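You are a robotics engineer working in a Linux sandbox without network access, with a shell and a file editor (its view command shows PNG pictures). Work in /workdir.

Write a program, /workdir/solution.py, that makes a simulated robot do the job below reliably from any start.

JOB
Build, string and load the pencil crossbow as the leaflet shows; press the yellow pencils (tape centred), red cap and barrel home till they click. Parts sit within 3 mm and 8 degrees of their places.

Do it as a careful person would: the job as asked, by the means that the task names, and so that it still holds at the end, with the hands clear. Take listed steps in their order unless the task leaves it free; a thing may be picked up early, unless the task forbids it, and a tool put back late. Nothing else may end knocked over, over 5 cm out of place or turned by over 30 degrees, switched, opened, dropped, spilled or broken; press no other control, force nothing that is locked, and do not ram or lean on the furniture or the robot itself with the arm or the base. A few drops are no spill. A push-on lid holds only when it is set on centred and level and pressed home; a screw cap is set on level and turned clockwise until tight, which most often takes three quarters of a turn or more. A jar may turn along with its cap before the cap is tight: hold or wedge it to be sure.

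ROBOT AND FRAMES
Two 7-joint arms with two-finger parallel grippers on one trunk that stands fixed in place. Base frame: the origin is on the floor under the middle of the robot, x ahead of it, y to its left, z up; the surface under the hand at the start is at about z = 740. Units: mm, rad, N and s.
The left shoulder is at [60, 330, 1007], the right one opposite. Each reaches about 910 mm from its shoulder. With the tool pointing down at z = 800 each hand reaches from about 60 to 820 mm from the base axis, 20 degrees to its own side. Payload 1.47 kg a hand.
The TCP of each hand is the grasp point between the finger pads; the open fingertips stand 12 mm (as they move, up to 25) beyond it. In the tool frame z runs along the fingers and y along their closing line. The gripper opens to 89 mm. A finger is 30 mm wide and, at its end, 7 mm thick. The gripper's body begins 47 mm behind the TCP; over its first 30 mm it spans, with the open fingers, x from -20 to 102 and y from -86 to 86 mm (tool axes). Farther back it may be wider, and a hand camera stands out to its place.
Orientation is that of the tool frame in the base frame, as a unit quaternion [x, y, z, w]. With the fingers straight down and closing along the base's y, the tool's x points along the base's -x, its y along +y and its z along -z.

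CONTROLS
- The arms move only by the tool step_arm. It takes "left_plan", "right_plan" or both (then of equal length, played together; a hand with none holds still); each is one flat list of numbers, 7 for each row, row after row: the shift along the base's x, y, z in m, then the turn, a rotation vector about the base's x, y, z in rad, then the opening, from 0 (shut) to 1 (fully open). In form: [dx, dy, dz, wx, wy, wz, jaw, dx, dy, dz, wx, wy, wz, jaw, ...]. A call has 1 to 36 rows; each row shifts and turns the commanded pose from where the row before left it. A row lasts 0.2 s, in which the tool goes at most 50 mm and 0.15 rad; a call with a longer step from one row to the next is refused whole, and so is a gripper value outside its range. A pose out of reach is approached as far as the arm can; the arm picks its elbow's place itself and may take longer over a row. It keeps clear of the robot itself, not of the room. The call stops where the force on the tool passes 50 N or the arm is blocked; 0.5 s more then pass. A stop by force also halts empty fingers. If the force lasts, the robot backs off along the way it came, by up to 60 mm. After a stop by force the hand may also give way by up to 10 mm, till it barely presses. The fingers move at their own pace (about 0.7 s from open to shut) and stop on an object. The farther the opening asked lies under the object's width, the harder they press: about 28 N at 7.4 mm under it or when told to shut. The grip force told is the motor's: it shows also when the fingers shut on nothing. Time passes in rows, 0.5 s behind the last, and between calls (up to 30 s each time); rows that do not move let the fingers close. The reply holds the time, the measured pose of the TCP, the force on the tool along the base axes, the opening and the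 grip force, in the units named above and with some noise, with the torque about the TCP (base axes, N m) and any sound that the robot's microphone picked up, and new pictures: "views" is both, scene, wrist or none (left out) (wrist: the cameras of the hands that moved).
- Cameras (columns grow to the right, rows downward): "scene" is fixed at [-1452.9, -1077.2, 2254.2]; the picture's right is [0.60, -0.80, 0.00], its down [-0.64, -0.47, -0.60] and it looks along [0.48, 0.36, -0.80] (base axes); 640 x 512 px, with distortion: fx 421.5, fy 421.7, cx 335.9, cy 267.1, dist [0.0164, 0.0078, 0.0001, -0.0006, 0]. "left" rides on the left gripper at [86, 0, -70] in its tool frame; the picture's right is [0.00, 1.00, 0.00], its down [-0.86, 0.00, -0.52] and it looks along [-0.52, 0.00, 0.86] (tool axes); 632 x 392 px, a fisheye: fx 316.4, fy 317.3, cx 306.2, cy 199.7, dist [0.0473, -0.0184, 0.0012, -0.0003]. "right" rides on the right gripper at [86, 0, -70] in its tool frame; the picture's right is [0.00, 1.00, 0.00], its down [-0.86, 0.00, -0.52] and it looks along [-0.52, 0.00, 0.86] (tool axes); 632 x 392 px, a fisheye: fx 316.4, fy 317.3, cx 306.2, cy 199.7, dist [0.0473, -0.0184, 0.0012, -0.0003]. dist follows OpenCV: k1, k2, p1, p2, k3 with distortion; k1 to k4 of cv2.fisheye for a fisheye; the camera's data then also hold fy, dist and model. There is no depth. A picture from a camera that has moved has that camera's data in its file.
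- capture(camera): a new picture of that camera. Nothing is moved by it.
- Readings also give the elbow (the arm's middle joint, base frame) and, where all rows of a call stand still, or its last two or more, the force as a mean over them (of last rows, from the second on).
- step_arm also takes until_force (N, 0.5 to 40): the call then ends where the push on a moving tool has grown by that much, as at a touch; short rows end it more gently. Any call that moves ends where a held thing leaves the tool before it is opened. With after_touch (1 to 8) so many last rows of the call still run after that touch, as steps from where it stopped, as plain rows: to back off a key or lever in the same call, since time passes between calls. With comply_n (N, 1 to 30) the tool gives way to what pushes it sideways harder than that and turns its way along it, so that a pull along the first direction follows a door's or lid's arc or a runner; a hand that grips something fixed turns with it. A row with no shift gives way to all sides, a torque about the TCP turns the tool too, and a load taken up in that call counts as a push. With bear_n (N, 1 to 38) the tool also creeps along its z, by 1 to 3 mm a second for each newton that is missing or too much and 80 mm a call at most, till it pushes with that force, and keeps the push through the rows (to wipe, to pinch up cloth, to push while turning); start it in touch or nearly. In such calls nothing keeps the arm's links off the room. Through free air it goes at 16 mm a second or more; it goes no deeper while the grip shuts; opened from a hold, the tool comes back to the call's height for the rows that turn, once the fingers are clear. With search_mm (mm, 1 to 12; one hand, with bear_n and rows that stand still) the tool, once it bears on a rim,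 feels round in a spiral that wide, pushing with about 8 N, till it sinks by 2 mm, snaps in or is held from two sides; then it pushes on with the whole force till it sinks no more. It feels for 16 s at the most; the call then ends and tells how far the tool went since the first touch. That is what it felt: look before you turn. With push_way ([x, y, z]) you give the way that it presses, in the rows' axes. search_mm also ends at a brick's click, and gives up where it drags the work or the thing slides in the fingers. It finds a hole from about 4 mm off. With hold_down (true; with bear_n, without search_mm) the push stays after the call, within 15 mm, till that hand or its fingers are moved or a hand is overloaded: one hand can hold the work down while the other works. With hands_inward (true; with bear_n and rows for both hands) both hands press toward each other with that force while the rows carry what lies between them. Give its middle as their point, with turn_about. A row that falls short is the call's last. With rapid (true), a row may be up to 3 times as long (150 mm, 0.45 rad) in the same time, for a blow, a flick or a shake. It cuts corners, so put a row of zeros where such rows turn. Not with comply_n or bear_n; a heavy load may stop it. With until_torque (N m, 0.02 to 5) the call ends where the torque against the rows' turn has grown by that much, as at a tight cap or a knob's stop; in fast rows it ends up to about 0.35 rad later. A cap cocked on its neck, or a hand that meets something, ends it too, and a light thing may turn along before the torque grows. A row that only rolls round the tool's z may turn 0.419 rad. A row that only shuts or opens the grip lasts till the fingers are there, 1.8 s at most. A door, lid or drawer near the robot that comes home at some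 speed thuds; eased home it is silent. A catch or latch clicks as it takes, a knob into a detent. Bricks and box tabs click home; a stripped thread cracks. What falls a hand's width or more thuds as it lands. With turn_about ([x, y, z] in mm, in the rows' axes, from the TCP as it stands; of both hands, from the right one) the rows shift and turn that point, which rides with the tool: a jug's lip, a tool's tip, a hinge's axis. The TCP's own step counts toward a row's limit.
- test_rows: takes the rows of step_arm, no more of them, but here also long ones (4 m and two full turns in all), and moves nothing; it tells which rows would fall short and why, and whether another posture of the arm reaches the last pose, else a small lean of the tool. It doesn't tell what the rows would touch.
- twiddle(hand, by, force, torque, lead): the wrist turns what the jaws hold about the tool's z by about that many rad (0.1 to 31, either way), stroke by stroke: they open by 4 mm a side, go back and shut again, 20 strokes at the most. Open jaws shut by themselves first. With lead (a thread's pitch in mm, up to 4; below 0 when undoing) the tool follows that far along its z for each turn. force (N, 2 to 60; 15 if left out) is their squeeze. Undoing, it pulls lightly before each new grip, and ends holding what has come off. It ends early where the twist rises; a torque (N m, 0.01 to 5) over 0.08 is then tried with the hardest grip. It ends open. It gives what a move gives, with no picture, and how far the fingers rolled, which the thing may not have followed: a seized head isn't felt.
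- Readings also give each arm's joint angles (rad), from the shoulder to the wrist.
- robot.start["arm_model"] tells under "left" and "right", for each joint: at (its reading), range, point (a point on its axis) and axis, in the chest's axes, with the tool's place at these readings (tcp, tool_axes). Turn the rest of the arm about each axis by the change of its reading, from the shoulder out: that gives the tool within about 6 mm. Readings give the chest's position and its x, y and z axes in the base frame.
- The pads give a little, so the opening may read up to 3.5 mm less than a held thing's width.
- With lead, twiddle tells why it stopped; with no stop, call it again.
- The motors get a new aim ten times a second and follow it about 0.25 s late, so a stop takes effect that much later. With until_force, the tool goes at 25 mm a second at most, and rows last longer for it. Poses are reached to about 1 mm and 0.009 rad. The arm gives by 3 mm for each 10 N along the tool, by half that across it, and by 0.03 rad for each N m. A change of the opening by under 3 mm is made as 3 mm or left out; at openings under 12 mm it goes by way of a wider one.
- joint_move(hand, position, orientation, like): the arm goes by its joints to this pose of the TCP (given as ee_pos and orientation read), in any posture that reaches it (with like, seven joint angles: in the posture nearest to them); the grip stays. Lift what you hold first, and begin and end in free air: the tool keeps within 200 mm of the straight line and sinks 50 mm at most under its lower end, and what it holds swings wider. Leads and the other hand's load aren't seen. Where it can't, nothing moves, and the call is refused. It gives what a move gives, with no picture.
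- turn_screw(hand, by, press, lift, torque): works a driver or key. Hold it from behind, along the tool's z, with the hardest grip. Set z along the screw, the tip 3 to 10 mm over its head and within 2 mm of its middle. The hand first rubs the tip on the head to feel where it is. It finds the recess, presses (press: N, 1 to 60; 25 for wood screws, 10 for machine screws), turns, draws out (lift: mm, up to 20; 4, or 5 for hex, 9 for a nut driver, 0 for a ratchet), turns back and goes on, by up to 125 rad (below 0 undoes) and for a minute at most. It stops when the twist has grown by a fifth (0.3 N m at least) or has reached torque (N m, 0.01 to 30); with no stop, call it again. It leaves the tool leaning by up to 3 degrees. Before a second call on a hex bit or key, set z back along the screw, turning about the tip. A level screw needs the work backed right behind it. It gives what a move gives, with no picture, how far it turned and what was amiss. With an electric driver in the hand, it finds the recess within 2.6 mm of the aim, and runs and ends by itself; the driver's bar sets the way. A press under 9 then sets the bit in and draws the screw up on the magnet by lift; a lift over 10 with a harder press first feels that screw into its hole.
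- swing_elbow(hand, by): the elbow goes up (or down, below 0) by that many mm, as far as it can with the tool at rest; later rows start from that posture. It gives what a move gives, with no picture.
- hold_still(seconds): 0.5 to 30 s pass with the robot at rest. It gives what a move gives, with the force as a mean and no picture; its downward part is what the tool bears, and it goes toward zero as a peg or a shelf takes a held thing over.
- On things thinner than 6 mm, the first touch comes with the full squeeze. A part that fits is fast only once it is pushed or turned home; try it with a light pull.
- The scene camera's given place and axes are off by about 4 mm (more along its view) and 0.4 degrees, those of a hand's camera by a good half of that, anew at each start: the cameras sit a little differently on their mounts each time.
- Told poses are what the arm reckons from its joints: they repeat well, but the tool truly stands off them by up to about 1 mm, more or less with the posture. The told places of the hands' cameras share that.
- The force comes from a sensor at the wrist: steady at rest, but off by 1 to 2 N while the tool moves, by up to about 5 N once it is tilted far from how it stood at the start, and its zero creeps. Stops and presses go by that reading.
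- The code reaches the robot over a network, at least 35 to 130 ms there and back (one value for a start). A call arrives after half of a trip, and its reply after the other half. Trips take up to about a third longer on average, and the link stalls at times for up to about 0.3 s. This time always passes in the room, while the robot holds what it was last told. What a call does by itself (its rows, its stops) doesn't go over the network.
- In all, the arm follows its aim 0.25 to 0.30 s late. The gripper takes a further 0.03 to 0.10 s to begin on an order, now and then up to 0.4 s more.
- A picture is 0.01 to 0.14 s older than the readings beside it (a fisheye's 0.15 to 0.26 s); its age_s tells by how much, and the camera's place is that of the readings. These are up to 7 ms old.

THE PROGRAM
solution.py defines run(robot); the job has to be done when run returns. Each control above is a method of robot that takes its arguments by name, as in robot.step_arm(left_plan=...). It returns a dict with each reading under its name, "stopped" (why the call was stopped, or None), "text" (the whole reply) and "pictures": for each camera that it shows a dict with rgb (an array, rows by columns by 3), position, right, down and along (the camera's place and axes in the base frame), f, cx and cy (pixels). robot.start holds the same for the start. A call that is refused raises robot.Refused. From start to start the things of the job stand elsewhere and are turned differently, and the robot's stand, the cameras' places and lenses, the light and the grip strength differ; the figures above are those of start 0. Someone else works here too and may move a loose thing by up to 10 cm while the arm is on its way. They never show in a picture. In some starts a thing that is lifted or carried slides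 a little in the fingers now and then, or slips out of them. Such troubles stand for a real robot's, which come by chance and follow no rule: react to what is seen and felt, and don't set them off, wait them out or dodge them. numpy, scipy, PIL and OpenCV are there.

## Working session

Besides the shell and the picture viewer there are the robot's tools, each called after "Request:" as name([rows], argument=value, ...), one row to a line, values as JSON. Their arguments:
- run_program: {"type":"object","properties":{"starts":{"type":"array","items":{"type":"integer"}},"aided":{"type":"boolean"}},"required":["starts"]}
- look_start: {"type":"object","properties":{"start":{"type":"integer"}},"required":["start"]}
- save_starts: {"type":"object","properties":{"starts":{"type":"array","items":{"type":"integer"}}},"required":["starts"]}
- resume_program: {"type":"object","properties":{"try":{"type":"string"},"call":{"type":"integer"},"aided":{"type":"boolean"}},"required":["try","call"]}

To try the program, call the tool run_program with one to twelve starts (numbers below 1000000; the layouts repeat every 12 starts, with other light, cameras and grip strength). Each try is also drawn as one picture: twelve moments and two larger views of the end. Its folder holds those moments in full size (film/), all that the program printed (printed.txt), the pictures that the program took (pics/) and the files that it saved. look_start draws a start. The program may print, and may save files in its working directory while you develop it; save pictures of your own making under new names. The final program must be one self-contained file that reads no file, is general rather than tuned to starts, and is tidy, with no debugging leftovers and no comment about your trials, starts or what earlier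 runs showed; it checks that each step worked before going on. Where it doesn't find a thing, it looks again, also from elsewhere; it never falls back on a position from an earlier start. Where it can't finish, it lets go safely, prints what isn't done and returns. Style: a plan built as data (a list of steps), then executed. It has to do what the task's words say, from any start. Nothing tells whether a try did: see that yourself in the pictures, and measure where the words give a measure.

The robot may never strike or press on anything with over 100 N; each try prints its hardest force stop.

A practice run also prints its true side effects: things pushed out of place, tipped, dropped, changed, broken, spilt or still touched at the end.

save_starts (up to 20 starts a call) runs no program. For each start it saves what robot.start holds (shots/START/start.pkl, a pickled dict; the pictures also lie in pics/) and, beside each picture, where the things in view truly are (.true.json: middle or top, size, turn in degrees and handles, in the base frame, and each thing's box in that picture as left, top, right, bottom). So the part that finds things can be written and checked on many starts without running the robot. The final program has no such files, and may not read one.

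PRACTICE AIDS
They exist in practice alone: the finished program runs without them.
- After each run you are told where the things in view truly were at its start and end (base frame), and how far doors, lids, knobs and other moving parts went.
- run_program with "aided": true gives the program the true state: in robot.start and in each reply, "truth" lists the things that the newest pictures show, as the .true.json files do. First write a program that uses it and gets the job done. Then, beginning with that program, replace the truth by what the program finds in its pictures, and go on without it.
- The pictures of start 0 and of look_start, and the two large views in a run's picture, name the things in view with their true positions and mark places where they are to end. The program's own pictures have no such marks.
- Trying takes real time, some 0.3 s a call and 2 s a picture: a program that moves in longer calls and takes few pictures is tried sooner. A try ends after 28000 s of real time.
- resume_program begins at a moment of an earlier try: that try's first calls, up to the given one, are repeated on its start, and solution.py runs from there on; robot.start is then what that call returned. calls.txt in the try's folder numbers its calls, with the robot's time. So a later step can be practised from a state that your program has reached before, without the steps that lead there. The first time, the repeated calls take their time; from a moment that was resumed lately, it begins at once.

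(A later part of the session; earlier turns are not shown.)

```bash
cd /workdir && ls && wc -l src/*.py *.py && cat src/a_geom.py src/b_models.py
```

```text
cal0.pkl
cam.py
dev.py
fj.py
fj2.py
fj3.py
fp.py
jig.pkl
kin.py
leaf.py
lib0.py
m1.py
m2.py
mk.py
mkfit.py
mr.pkl
pics
q.py
runs
shots
show.py
solution.py
src
start0
t.py
v
x0.py
x1.py
   177 src/a_geom.py
   100 src/b_models.py
   240 src/c_fit.py
   184 src/d_arm.py
    25 cam.py
    68 dev.py
    13 fj.py
    11 fj2.py
    30 fj3.py
    34 fp.py
    33 kin.py
    17 leaf.py
    36 lib0.py
    41 m1.py
    62 m2.py
     5 mk.py
    64 mkfit.py
    24 q.py
    22 show.py
   828 solution.py
    43 t.py
    79 x0.py
    42 x1.py
  2178 total
"""Builds, strings and loads the pencil crossbow.

Every part is found by fitting a solid model of it to the edges in the pictures of the hand cameras.
Lengths are in mm, angles in degrees unless they are rotation vectors, and poses are 4 x 4 matrices.
"""
import functools
import itertools

import cv2
import numpy as np
from scipy.spatial import ConvexHull
from scipy.spatial.transform import Rotation

HANDS = ("left", "right")
EX, EY, EZ = np.eye(3)


class Failure(Exception):
    """A step that could not be done."""


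# ---------------------------------------------------------------- poses

def pose(rotation=None, place=(0, 0, 0)):
    T = np.eye(4)
    if rotation is not None:
        T[:3, :3] = rotation
    T[:3, 3] = place
    return T


def shift(x=0.0, y=0.0, z=0.0):
    return pose(None, (x, y, z))


def rotation(vector):
    return cv2.Rodrigues(np.array(vector, float))[0]


def rotation_vector(R):
    return Rotation.from_matrix(R[:3, :3]).as_rotvec()


def turn(axis, degrees):
    return pose(rotation(np.radians(degrees) * np.asarray(axis, float)))


def inverse(T):
    return pose(T[:3, :3].T, -T[:3, :3].T @ T[:3, 3])


def apply(T, points):
    return np.asarray(points, float) @ T[:3, :3].T + T[:3, 3]


def unit(v):
    v = np.asarray(v, float)
    return v / np.maximum(np.linalg.norm(v, axis=-1, keepdims=True), 1e-12)


def nudged(T, twist):
    """T shifted by twist[:3] and turned about its own origin by twist[3:], both along the outer axes."""
    return pose(rotation(twist[3:]) @ T[:3, :3], T[:3, 3] + twist[:3])


def twist_between(A, B):
    """The nudge that takes A to B."""
    return np.r_[B[:3, 3] - A[:3, 3], rotation_vector(B[:3, :3] @ A[:3, :3].T)]


def apart(A, B):
    """Distance and angle between two poses."""
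    d = twist_between(A, B)
    return np.linalg.norm(d[:3]), np.degrees(np.linalg.norm(d[3:]))


def heading(v):
    return np.degrees(np.arctan2(v[1], v[0]))


def wrap(degrees):
    return (degrees + 180) % 360 - 180


def angle(a, b):
    return np.degrees(np.arccos(np.clip(unit(a) @ unit(b), -1, 1)))


def raised(T, by):
    return shift(z=by) @ T


DOWN = turn(EY, 180)


# ---------------------------------------------------------------- solid models

def box(x0, x1, y0, y1, z0, z1):
    return np.array(list(itertools.product((x0, x1), (y0, y1), (z0, z1))), float)


def rod(stations, sides=12, phase=0.0):
    """A convex body of revolution about x, from (x, radius) pairs."""
    a = np.radians(phase) + 2 * np.pi * np.arange(sides) / sides
    return np.vstack([np.c_[np.full(sides, x), r * np.cos(a), r * np.sin(a)] for x, r in stations])


def mirrored(pieces, axis):
    return pieces + [p * np.where(np.arange(3) == axis, -1, 1) for p in pieces]


def faces_and_edges(vertices):
    hull = ConvexHull(vertices)
    planes, face = [], []
    for e in hull.equations:
        same = [i for i, p in enumerate(planes) if np.abs(p - e).max() < 1e-4]
        face.append(same[0] if same else len(planes))
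        if not same:
            planes.append(e)
    edges = []
    for i, corners in enumerate(hull.simplices):
        for k, j in enumerate(hull.neighbors[i]):
            if j > i and face[i] != face[j]:
                edges.append((corners[k - 1], corners[k - 2], face[i], face[j]))
    return np.array(planes), edges


class Shape:
    """A union of convex pieces, with sample points along its real edges."""

    def __init__(self, pieces, spacing=1.5, crease=40):
        self.pieces = [np.asarray(p, float) for p in pieces]
        self.corners = np.vstack(self.pieces)
        self.centre = (self.corners.min(0) + self.corners.max(0)) / 2
        self.radius = np.linalg.norm(self.corners - self.centre, axis=1).max()
        solids = [faces_and_edges(p) for p in self.pieces]
        self.planes = np.vstack([s[0] for s in solids])
        self.first = np.cumsum([0] + [len(s[0]) for s in solids[:-1]])
        rows, offset = [], 0
        for vertices, (planes, edges) in zip(self.pieces, solids):
            for a, b, f, g in edges:
                length = np.linalg.norm(vertices[b] - vertices[a])
                count = int(round(length / max(spacing, length / 40)))
                rows += [np.r_[offset + a, offset + b, (k + .5) / count, planes[f, :3], planes[g, :3]]
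                         for k in range(count)]
            offset += len(vertices)
        rows = np.array(rows)
        a, b = self.corners[rows[:, 0].astype(int)], self.corners[rows[:, 1].astype(int)]
        points, along, n1, n2 = a + (b - a) * rows[:, 2:3], unit(b - a), rows[:, 3:6], rows[:, 6:9]
        ring = np.radians(np.arange(3.7, 360, 10))
        around = np.cos(ring)[:, None, None] * n1 + np.sin(ring)[:, None, None] * np.cross(along, n1)
        filled = (self.depth(points + 0.12 * around) > 0).mean(0)
        alone = 0.5 - np.arccos(np.clip((n1 * n2).sum(1), -1, 1)) / (2 * np.pi)
        hollow = (filled > 0.56) & (filled < 0.9)
        keep = hollow | (filled < 0.44) | (np.abs(filled - alone) < 0.03) & (alone > 0.4)
        keep &= ~np.tril(np.linalg.norm(points[:, None] - points, axis=2) < 0.3 * spacing, -1)[:, keep].any(1) | (alone > 0.4)
        self.source = rows[keep, :3]
        self.points, self.along, self.n1, self.n2 = points[keep], along[keep], n1[keep], n2[keep]
        self.sharp = (hollow | (alone < 0.5 - crease / 360))[keep]
        self.hollow = hollow[keep]

    def depth(self, points):
        """How far inside the shape the points are; outside, minus a lower bound of the distance."""
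        d = points @ self.planes[:, :3].T + self.planes[:, 3]
        return -np.maximum.reduceat(d, self.first, axis=-1).min(-1)

    def hides(self, points, eye):
        """Whether the shape stands between each point and the eye."""
        at = points @ self.planes[:, :3].T + self.planes[:, 3]
        rate = (eye - points) @ self.planes[:, :3].T
        rate = np.where(np.abs(rate) < 1e-9, 1e-9, rate)
        t = -(at + 0.03) / rate
        enter = np.maximum.reduceat(np.where(rate < 0, t, 0), self.first, axis=-1)
        leave = np.minimum.reduceat(np.where(rate > 0, t, 1), self.first, axis=-1)
        return (np.maximum(enter, 0) < np.minimum(leave, 1)).any(-1)


# ---------------------------------------------------------------- the parts, the jig and the hand

TABLE = 740.0
BOARD = 9.0


def prism(outline, y0, y1):
    """An outline of (x, z) pairs, drawn out along y."""
    return np.array([[x, y, z] for x, z in outline for y in (y0, y1)], float)


def swapped(pieces, order):
    return [p[:, order] for p in pieces]


def sleeve(length, outer, inner, bottom=None):
    """A square tube along x with a chamfered mouth; with a bottom, its -x end is shut."""
    def wall(out, hole, half):
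        rear = [(-length, hole + 1.1), (1.1 - length, hole)] if bottom is None else [(-length, hole)]
        return prism([(-length, out), (length, out), (length, hole + 1.1), (length - 1.1, hole)] + rear, -half, half)

    pieces = mirrored([wall(outer[1], inner[1], outer[0])], 2)
    pieces += mirrored(swapped([wall(outer[0], inner[0], outer[1])], [0, 2, 1]), 1)
    return pieces + ([] if bottom is None else [box(-length, bottom, -inner[0], inner[0], -inner[1], inner[1])])


def jig_shape():
    """Its origin is on the table under the saddle, and x points the way the crossbow shoots."""
    rim = prism([(14.5, 48), (18.5, 48), (18.5, 52.5), (15.65, 52.5), (14.5, 51.35)], -18.5, 18.5)
    clip = prism([(8.65, 53), (11.9, 53), (11.9, 59.8), (10.35, 59.8), (8.65, 57)], 30.3, 38.1)
    pieces = [box(-165, 75, -87.5, 87.5, 0, 26.1), box(-18.5, 18.5, -18.5, 18.5, 26.1, 48),
              box(24.8, 56.1, -8.9, 8.9, 26.1, 67.7), box(-91.4, -81.6, -12.4, 12.4, 26.1, 60)]
    sides = [box(-11.9, 11.9, 30.3, 38.1, 26.1, 53), box(-91.4, -81.6, 8.8, 12.4, 60, 65.7)]
    return Shape(pieces + mirrored([rim], 0) + mirrored(swapped([rim], [1, 0, 2]) + sides + mirrored([clip], 0), 1))


def saddle_shape():
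    return Shape([box(-14, 14, -14, 14, 0, 5)] + mirrored(mirrored([box(9, 14, 9, 14, 5, 19.5)], 0), 1), 1.2)


def cap_shape():
    side = [box(-17.1, 17.1, 14.85, 17.1, 0, 5.9), box(8.5, 20.55, 4.6, 7.4, 9.2, 16.2),
            box(43.4, 55.2, 4.6, 7.4, 9.2, 16.2), box(5.8, 8.5, 2.5, 7.4, 9.2, 16.2)]
    side += mirrored([box(14.55, 17.1, 9.1, 14.85, 0, 5.9)], 0)
    return Shape([box(-17.1, 17.1, -17.1, 17.1, 5.9, 9.2), box(17.1, 55.2, -7.4, 7.4, 5.9, 9.2)] + mirrored(side, 1), 1.2)


def peg_shape():
    upper = prism([(-45.2, 19.7), (-10.7, 18.85), (19.2, 18.85), (28, 17.3), (28, 14.7), (23, 12.55),
                   (-10.7, 12.55), (-45.2, 18.1)], -4.75, 4.75)
    lower = upper * [1, 1, -1] + [0, 0, 25.1]
    return Shape(sleeve(12.25, (10.9, 6.2), (8.45, 3.8), -9.9) + [upper, lower, box(-5.9, 5.1, -6.15, 6.15, 6.2, 20.95)], 1.2)


def tip_shape():
    upright = shift(-5.45) @ turn(EY, -90)
    pin = [apply(upright, rod([(6.7, 2.8), (21.15, 2.8)])), apply(upright, rod([(17.7, 3.6), (19.9, 3.6)]))]
    return Shape(sleeve(11.5, (11.5, 6.7), (8.45, 3.8), -9.15) + pin, 1.2)


SHAPES = {
    "jig": jig_shape(),
    "board": Shape([box(-150, 150, -110, 110, 0, BOARD)]),
    "saddle": saddle_shape(),
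    "cap": cap_shape(),
    "band": Shape(sleeve(7.1, (10.9, 6.1), (8.4, 3.8)), 1.0),
    "peg": peg_shape(),
    "tip": tip_shape(),
    "yellow": Shape([rod([(-87.5, 4), (87.5, 4)], 6), rod([(-14, 4.02), (14, 4.02)], 6)]),
    "green": Shape([rod([(-87.5, 4), (87.5, 4)], 6)]),
    "barrel": Shape([rod([(-40, 3.95), (40, 3.95)], 16)]),
    "dart": Shape([rod([(-79.7, 1.45), (0, 1.45)]), rod([(0, 5.95), (11.9, 5.95), (14.3, 4.9), (16.7, 3.1)], 16)], 1.2),
}


def fingertip(opening):
    """How far the fingertips stand beyond the TCP."""
    return np.interp(opening, [0, 13, 22, 31, 45, 67, 89], [24.6, 25.3, 25.1, 25.0, 23.4, 19.5, 12.2])


@functools.lru_cache(None)
def fingers_at(opening):
    gap, end = opening / 2, fingertip(opening)
    plate = [(s * x, z) for s in (-1, 1) for x, z in ((16, end - 45), (16, end - 2.3), (13.7, end))]
    pad = [(s * x, z) for s in (-1, 1) for x, z in ((14.6, end - 39), (14.6, end - 3.4), (12.3, end - 1.1))]
    return Shape(mirrored([prism(plate, gap + 1.9, gap + 6.75), prism(pad, gap, gap + 1.9)], 1))


def fingers(opening):
    return fingers_at(round(2 * max(opening, 0)) / 2)


@functools.lru_cache(None)
def hand_shape(opening):
    """All of the hand behind the fingers' plates, with its camera and the wrist."""
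    gap, end, wide = opening / 2, fingertip(opening), 62 + 0.27 * opening
    finger = [box(-10.5, 10.5, gap + 6.75, gap + 11.5, end - 45, end - 9), box(-17, 17, 0, gap + 28, -47, end - 45)]
    body = [box(-22, 22, -wide, wide, -77, -47), box(-42, 42, -wide, wide, -150, -77), box(22, 106, -22, 22, -105, -47),
            apply(turn(EY, 90), rod([(150, 55), (290, 55)], 8))]
    return Shape(mirrored(finger, 1) + body, 4)
```

```bash
cd /workdir && cat src/c_fit.py src/d_arm.py
```

```text
# ---------------------------------------------------------------- cameras

class Mount:
    """Where a hand's camera sits, with the errors found by calibration."""

    # shift and turn on the hand, focal length, principal point, offset of the arm's reckoning
    SPREAD = np.array([1.5] * 3 + [0.005] * 3 + [0.004, 2.5, 2.5] + [0.6] * 3)

    def __init__(self, tool, picture):
        self.told = inverse(tool) @ camera_pose(picture)
        self.error = np.zeros(12)

    def place(self):
        return nudged(self.told, self.error[:6])

    def true_tool(self, reading):
        return shift(*self.error[9:]) @ reading

    def reading_for(self, tool):
        return shift(*-self.error[9:]) @ tool


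def camera_pose(picture):
    axes = np.array([picture["right"], picture["down"], picture["along"]], float).T
    return pose(Rotation.from_matrix(axes).as_matrix(), picture["position"])


class View:
    """One picture of a hand camera."""

    SPREAD = np.array([0.35] * 3 + [0.0015] * 3)

    def __init__(self, hand, mount, picture, tcp, opening):
        self.hand, self.mount, self.opening = hand, mount, opening
        self.rgb = np.ascontiguousarray(picture["rgb"])
        self.smooth = cv2.GaussianBlur(255 * (self.rgb.astype(np.float32) / 255) ** 1.6, (0, 0), 0.7)
        self.size = np.array(self.rgb.shape[1::-1])
        self.focal = np.array([picture["f"], picture["fy"]])
        self.middle = np.array([picture["cx"], picture["cy"]])
        self.dist = np.array(picture["dist"], float)
        self.reading = pose(camera_pose(picture)[:3, :3] @ mount.told[:3, :3].T, tcp)
        self.error = np.zeros(6)
        self.maps = {}

    def tool(self):
        return nudged(self.mount.true_tool(self.reading), self.error)

    def camera(self):
        return self.tool() @ self.mount.place()

    def eye(self):
        return self.camera()[:3, 3]

    def bend(self, theta):
        t, k = theta * theta, self.dist
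        return 1 + t * (k[0] + t * (k[1] + t * (k[2] + t * k[3])))

    def project(self, points):
        q = apply(inverse(self.camera()), points)
        r = np.maximum(np.hypot(q[..., 0], q[..., 1]), 1e-9)
        theta = np.arctan2(r, q[..., 2])
        lens = self.mount.error[6:9]
        scale = theta * self.bend(np.minimum(theta, 1.4)) / r * (1 + lens[0])
        return self.middle + lens[1:] + self.focal * q[..., :2] * scale[..., None]

    def rays(self, pixels):
        lens = self.mount.error[6:9]
        xy = (np.asarray(pixels, float) - self.middle - lens[1:]) / self.focal / (1 + lens[0])
        d = np.maximum(np.linalg.norm(xy, axis=-1), 1e-9)
        theta = d
        for _ in range(5):
            theta = d / self.bend(theta)
        q = np.concatenate([xy * (np.sin(theta) / d)[..., None], np.cos(theta)[..., None]], -1)
        return q @ self.camera()[:3, :3].T

    def at_height(self, pixels, z):
        d, eye = self.rays(pixels), self.eye()
        return eye + d * ((z - eye[2]) / np.minimum(d[..., 2], -1e-3))[..., None]

    def inside(self, pixels, margin=4):
        near_middle = np.linalg.norm((pixels - self.middle) / self.focal, axis=-1) < 1.08
        return ((pixels > margin) & (pixels < self.size - 1 - margin)).all(-1) & near_middle


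def sample(image, pixels):
    m = np.asarray(pixels, np.float32)
    flat = m.reshape(-1, 2)
    count = len(flat)
    flat = np.resize(flat, (-(-max(count, 1) // 256), 256, 2)) if count else np.zeros((1, 256, 2), np.float32)
    out = cv2.remap(image, flat, None, cv2.INTER_LINEAR, borderMode=cv2.BORDER_REPLICATE)
    return out.reshape((-1,) + image.shape[2:])[:count].reshape(m.shape[:-1] + image.shape[2:])


# ---------------------------------------------------------------- fitting models to edges

LOOSE = np.array([30.0] * 3 + [0.5] * 3)
BLUR_SPREAD = 0.25  # pixels by which blur and shading may swell or shrink an outline


class Body:
    """A shape at a pose: in the base frame, or in a tool's frame where a hand is named.

    spread says how far a fit may move it, in its own axes; None leaves it where it is.
    """

    def __init__(self, shape, T, spread=None, hand=None, colour=None):
        self.shape, self.T, self.hand, self.colour = shape, T, hand, colour
        self.spread = None if spread is None else np.array(spread, float)
        self.score = self.support = self.swell = 0.0

    def seen_at(self, view):
        if self.hand is None:
            return self.T
        return view.tool() @ self.T if self.hand == view.hand else None


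def visible_edges(view, body, others):
    """Indices of the body's edge samples that the view shows, and which of them lie on its outline."""
    T, s, eye = body.seen_at(view), body.shape, view.eye()
    local = apply(inverse(T), eye)
    to_eye = unit(local - s.points)
    f1, f2 = (to_eye * s.n1).sum(1), (to_eye * s.n2).sum(1)
    outline = (f1 * f2 < 0) & ~s.hollow
    index = np.flatnonzero((outline | s.sharp & (np.maximum(f1, f2) > 0)) & view.inside(view.project(apply(T, s.points))))
    index = index[~s.hides(s.points[index], local)]
    for other in others:
        O = None if other is body else other.seen_at(view)
        if O is not None and len(index):
            back = inverse(O)
            index = index[~other.shape.hides(apply(back @ T, s.points[index]), apply(back, eye))]
    return index, outline[index]


def find_edges(view, pixels, normals, reach, likeness=None, outward=None):
    """Looks across each expected edge. Gives the offset of the edge found, and how much it counts."""
    steps = np.arange(-reach - 1, reach + 1.01, 0.5)
    line = pixels[:, None] + normals[:, None] * steps[:, None]
    side = np.c_[-normals[:, 1], normals[:, 0]][:, None]
    profile = sum(sample(view.smooth, line + k * side) for k in (-1.5, 0, 1.5)) / 3
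    slope = np.linalg.norm(profile[:, 2:] - profile[:, :-2], axis=2)
    contrast = 0.65 * slope / (profile[:, 1:-1].mean(2) + 20)
    peak = (slope[:, 1:-1] >= slope[:, 2:]) & (slope[:, 1:-1] >= slope[:, :-2])
    worth = peak * np.sqrt(contrast[:, 1:-1]) * np.exp(-0.5 * (steps[2:-2] / (0.7 * reach)) ** 2)
    if likeness is not None:
        out = (normals * outward[:, None] * 2.0)[:, None]
        within, beyond = sample(likeness, line[:, 2:-2] - out), sample(likeness, line[:, 2:-2] + out)
        agrees = np.where(outward[:, None] != 0, 0.15 + 0.5 * within + np.clip(within - beyond, 0, 1), 0.3 + within)
        worth = worth * agrees
    row, j = np.arange(len(pixels)), worth.argmax(1) + 1
    a, b, c = slope[row, j - 1], slope[row, j], slope[row, j + 1]
    offset = steps[j + 1] + 0.5 * np.clip(0.5 * (a - c) / np.minimum(a - 2 * b + c, -1e-6), -1, 1)
    return offset, np.clip((contrast[row, j] - 0.015) / 0.05, 0, 1) * (worth.max(1) > 0)


def measure(view, body, others, reach):
    """The edges found for one body in one view: samples, points in the picture, normals, sides, weights."""
    index, outline = visible_edges(view, body, others)
    if not len(index):
        return None
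    T, s = body.seen_at(view), body.shape
    pixels = view.project(apply(T, s.points[index]))
    along = view.project(apply(T, s.points[index] + 0.1 * s.along[index])) - pixels
    length = np.linalg.norm(along, axis=1)
    normals = unit(np.c_[-along[:, 1], along[:, 0]])
    out = view.project(apply(T, s.points[index] + 0.1 * (s.n1 + s.n2)[index])) - pixels
    outward = np.sign((out * normals).sum(1)) * outline
    likeness = colour_map(view, body.colour) if body.colour else None
    offset, weight = find_edges(view, pixels, normals, reach, likeness, outward)
    share = np.clip(length / (0.1 * view.focal[0]) * np.linalg.norm(apply(T, s.points[index]) - view.eye(), axis=1), 0, 1)
    return index, pixels + normals * offset[:, None], normals, outward, weight, share


def fit(bodies, views, reaches=(6, 4, 2.5, 1.5), screens=(), calibrate=False, settle=True):
    """Moves the bodies, and the views a little, until the models lie on the pictures' edges.

    screens are bodies that only hide things. Each body's score is the share of its edges that were found.
    """
    slots, spreads = {}, []
    mounts = list({id(v.mount): v.mount for v in views}.values()) if calibrate else []
    movers = [b for b in bodies if b.spread is not None]
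    for thing in movers + (list(views) if settle else []) + mounts:
        slots[id(thing)] = len(spreads)
        spreads += list(thing.spread) + [BLUR_SPREAD] if isinstance(thing, Body) else list(thing.SPREAD)
    prior = 1 / np.array(spreads) ** 2
    starts = {id(b): b.T for b in movers}
    everything = list(bodies) + list(screens)
    for reach in reaches:
        found = []
        for view in views:
            others = everything + [Body(fingers(view.opening), np.eye(4), hand=view.hand)] * (
                not any(b.hand == view.hand and b.colour == "black" for b in bodies))
            found += [(view, b, measure(view, b, others, reach)) for b in bodies if b.seen_at(view) is not None]
        found = [f for f in found if f[2] is not None]
        for tolerance in (max(0.6, reach / 2), max(0.5, reach / 4)):
            state = np.zeros(len(prior))
            for b in movers:
                state[slots[id(b)]:][:7] = np.r_[twist_between(np.eye(4), inverse(starts[id(b)]) @ b.T), b.swell]
            for thing in (list(views) if settle else []) + mounts:
                state[slots[id(thing)]:][:len(thing.error)] = thing.error
            H, g = np.diag(prior), prior * state
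            tally = {id(b): np.array([0.0, 1e-6]) for b in bodies}
            for view, body, (index, pixels, normals, outward, weight, share) in found:
                residual, columns, J = linearise(view, body, index, pixels, normals, outward, slots)
                w = weight * share / (1 + (residual / tolerance) ** 2) ** 2
                H[np.ix_(columns, columns)] += J.T @ (J * w[:, None])
                g[columns] += J.T @ (residual * w)
                tally[id(body)] += (weight * share * np.exp(-0.5 * (residual / 0.7) ** 2)).sum(), share.sum()
            step = -np.linalg.solve(H, g)
            for b in movers:
                b.T = b.T @ nudged(np.eye(4), step[slots[id(b)]:][:6])
                b.swell += step[slots[id(b)] + 6]
            for thing in (list(views) if settle else []) + mounts:
                thing.error = thing.error + step[slots[id(thing)]:][:len(thing.error)]
    for b in bodies:
        b.score, b.support = tally[id(b)][0] / tally[id(b)][1], tally[id(b)][1]
    return bodies[0]


def linearise(view, body, index, pixels, normals, outward, slots):
    """Residuals in pixels, and their derivatives by the unknowns that have a slot."""
    T, tool = body.seen_at(view), view.tool()
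    X = apply(T, body.shape.points[index])
    probe = view.project(X + 0.01 * np.vstack([np.zeros(3), np.eye(3)])[:, None])
    residual = ((probe[0] - pixels) * normals).sum(1) + body.swell * outward
    g = ((probe[1:] - probe[0]) * normals).sum(2).T / 0.01
    free = float(body.hand is None)
    columns, blocks = [], [np.zeros((len(X), 0))]

    def add(thing, *parts):
        if id(thing) in slots:
            blocks.extend(parts)
            columns.extend(slots[id(thing)] + np.arange(sum(p.shape[1] for p in parts)))

    add(body, g @ T[:3, :3], np.cross(X - T[:3, 3], g) @ T[:3, :3], outward[:, None])
    add(view, -g * free, -np.cross(X - tool[:3, 3], g) * free)
    add(view.mount, -g @ tool[:3, :3], -np.cross(X - view.eye(), g) @ tool[:3, :3],
        ((probe[0] - view.middle) * normals).sum(1, keepdims=True), normals, -g * free)
    return residual, np.array(columns, int), np.hstack(blocks)


# ---------------------------------------------------------------- moving the arms

FULL_OPENING = 89.0
SHOULDER = {"left": np.array([60.0, 330.0, 1007.0]), "right": np.array([60.0, -330.0, 1007.0])}
PARK = {"left": shift(350, 360, 1060) @ turn(EZ, 90) @ DOWN, "right": shift(350, -400, 1060) @ turn(EZ, -90) @ DOWN}


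def stance(T):
    """A tool pose as place, lean from the vertical (a rotation vector) and yaw."""
    axis = np.cross(-EZ, T[:3, 2])
    lean = unit(axis) * np.arctan2(np.linalg.norm(axis), -T[2, 2])
    return np.r_[T[:3, 3], lean, heading(-rotation(-lean) @ T[:3, 0])]


def from_stance(s):
    return pose(rotation(s[3:6]), s[:3]) @ turn(EZ, s[6]) @ DOWN


def between(stances, mm, rad):
    """Poses along straight legs through the stances, no farther apart than the given steps."""
    poses = []
    for a, b in zip(stances, stances[1:]):
        d = b - a
        turning = np.hypot(np.linalg.norm(d[3:6]), np.radians(d[6]) * (1 + 0.3 * np.linalg.norm(a[3:6] + b[3:6])))
        count = int(np.ceil(max(np.linalg.norm(d[:3]) / mm, turning / rad, 1e-3)))
        poses += [from_stance(a + d * (k + 1) / count) for k in range(count)]
    return poses


class Chain:
    """An arm's joints, for choosing postures with the elbow up and room left in the last joint."""

    def __init__(self, start, hand):
        model = start["arm_model"][hand]
        chest = pose(np.array(start["chest axes"], float).T, start["chest position"])
        self.at, self.range = np.array(model["at"]), np.array(model["range"])
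        self.points, self.axes = apply(chest, model["point"]), unit(np.array(model["axis"]) @ chest[:3, :3].T)
        self.tool = chest @ pose(Rotation.from_matrix(np.array(model["tool_axes"]).T).as_matrix(), model["tcp"])

    def forward(self, joints):
        """The tool's pose, and the joints' points and axes."""
        T, points, axes = np.eye(4), [], []
        for point, axis, change in zip(self.points, self.axes, joints - self.at):
            points.append(apply(T, point))
            axes.append(T[:3, :3] @ axis)
            R = rotation(axis * change)
            T = T @ pose(R, point - R @ point)
        return T @ self.tool, np.array(points), np.array(axes)

    def solve(self, target, seed):
        """The joints near the seed that give the target with the upper arm's roll unchanged, or None."""
        joints, free = np.array(seed, float), [0, 1, 3, 4, 5, 6]
        for _ in range(40):
            T, points, axes = self.forward(joints)
            miss = twist_between(T, target) * [1, 1, 1, 300, 300, 300]
            if np.linalg.norm(miss) < 0.5:
                joints[6] = np.radians(wrap(np.degrees(joints[6])))
                return joints
            J = np.hstack([np.cross(axes, T[:3, 3] - points), 300 * axes])[free].T
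            step = np.linalg.solve(J.T @ J + 30 * np.eye(6), J.T @ miss)
            joints[free] += step / max(1, np.abs(step).max() / 0.5)
        return None


class Arm:
    """One arm with its gripper and camera. Poses are the tool's true ones, as far as they are known."""

    def __init__(self, rig, hand):
        self.rig, self.hand = rig, hand
        self.mount = Mount(self.reading(), rig.robot.start["pictures"][hand])
        self.jaw = FULL_OPENING
        self.chain = Chain(rig.robot.start, hand)

    def read(self, name):
        return np.array(self.rig.reply[f"{self.hand}_{name}"], float)

    def reading(self):
        return pose(Rotation.from_quat(self.read("orientation")).as_matrix(), self.read("ee_pos"))

    def tool(self):
        return self.mount.true_tool(self.reading())

    def opening(self):
        return float(self.read("opening"))

    def force(self):
        return self.read("contact_force")

    def stances(self, targets):
        """The stances from here through the targets, each yaw taken the way that the last joint can go."""
        side = 1 if self.hand == "left" else -1
        path = [stance(self.tool())]
        bearing = heading(path[0][:3] - SHOULDER[self.hand])
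        middle = path[0][6] - bearing - side * np.degrees(self.read("joint angles")[6])
        for T in targets:
            s = stance(T)
            centre = middle + heading(s[:3] - SHOULDER[self.hand])
            short = path[-1][6] + wrap(s[6] - path[-1][6])
            s[6] = short if abs(short - path[-1][6]) < 12 or abs(short - centre) < 180 else centre + wrap(s[6] - centre)
            path.append(s)
        return path

    def rows(self, poses):
        steps = [twist_between(a, b) for a, b in zip([self.tool()] + poses, poses)]
        return [np.r_[d[:3] / 1000, d[3:], self.jaw / FULL_OPENING] for d in steps]

    def plan(self, rows):
        return {self.hand + "_plan": [float(x) for row in rows for x in row]}

    def reaches(self, targets):
        """Whether the arm can go through all the targets from where it is."""
        rows = self.rows(between(self.stances(targets), 400, 0.9))
        try:
            return "every row is in reach" in self.rig.robot.test_rows(**self.plan(rows[:36]))["text"]
        except self.rig.robot.Refused:
            return False

    def play(self, rows, **options):
        """Sends rows. Gives the reason why they were stopped, if they were."""
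        for k in range(0, len(rows), 36):
            last = k + 36 >= len(rows)
            chosen = {name: value for name, value in options.items() if last or name != "views"}
            self.rig.take(self.rig.robot.step_arm(**self.plan(rows[k:k + 36]), **chosen))
            if self.rig.reply["stopped"]:
                break
        return self.rig.reply["stopped"]

    def still(self, count):
        return [np.r_[np.zeros(6), self.jaw / FULL_OPENING]] * count

    def move(self, *targets, mm=45.0, rad=0.135, rest=0, **options):
        return self.play(self.rows(between(self.stances(targets), mm, rad)) + self.still(rest), **options)

    def posture(self, T):
        """Elbow-up joint angles for a tool pose, or None where it lies at or beyond the arm's limits."""
        offset = T[:3, 3] - 247 * T[:3, 2] - SHOULDER[self.hand]
        if np.linalg.norm(offset) > 730:
            return None
        side = -1 if self.hand == "left" else 1
        joints = self.chain.solve(T, [side * np.radians(heading(offset)), 0.2, 0, 2, 0, 1, 0])
        if joints is None or joints[3] < 0.3 or (np.abs(joints - self.chain.range.mean(1)) > np.ptp(self.chain.range, axis=1) / 2 - 0.1).any():
            return None
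        return joints

    def swing(self, T, joints):
        """Goes to a pose in free air by the joints."""
        told = self.mount.reading_for(T)
        self.rig.take(self.rig.robot.joint_move(
            hand=self.hand, position=told[:3, 3].tolist(), like=joints.tolist(),
            orientation=Rotation.from_matrix(told[:3, :3]).as_quat().tolist()))
        return self.rig.reply["stopped"]

    def settle(self, target, within=0.25):
        """Creeps up to a nearby pose until the readings agree with it."""
        for _ in range(4):
            distance, degrees = apart(self.tool(), target)
            if distance < within and degrees < within:
                break
            self.move(target, mm=10, rest=1)

    def set_jaw(self, opening):
        self.jaw = float(np.clip(opening, 0, FULL_OPENING))
        self.play(self.still(2))

    def view(self, picture):
        return View(self.hand, self.mount, picture, self.read("ee_pos"), self.opening())

    def look(self, *targets):
        """A picture from the last of the targets, or from here."""
        if targets:
            self.move(*targets, rest=1)
        return self.view(self.rig.robot.capture(camera=self.hand)["pictures"][self.hand])


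class Rig:
    """The robot, its last readings and the clicks that it has heard."""

    def __init__(self, robot):
        self.robot, self.reply, self.clicks = robot, robot.start, 0
        self.arms = {hand: Arm(self, hand) for hand in HANDS}

    def take(self, reply):
        self.reply = reply
        self.clicks += reply["text"].lower().count("click")
```

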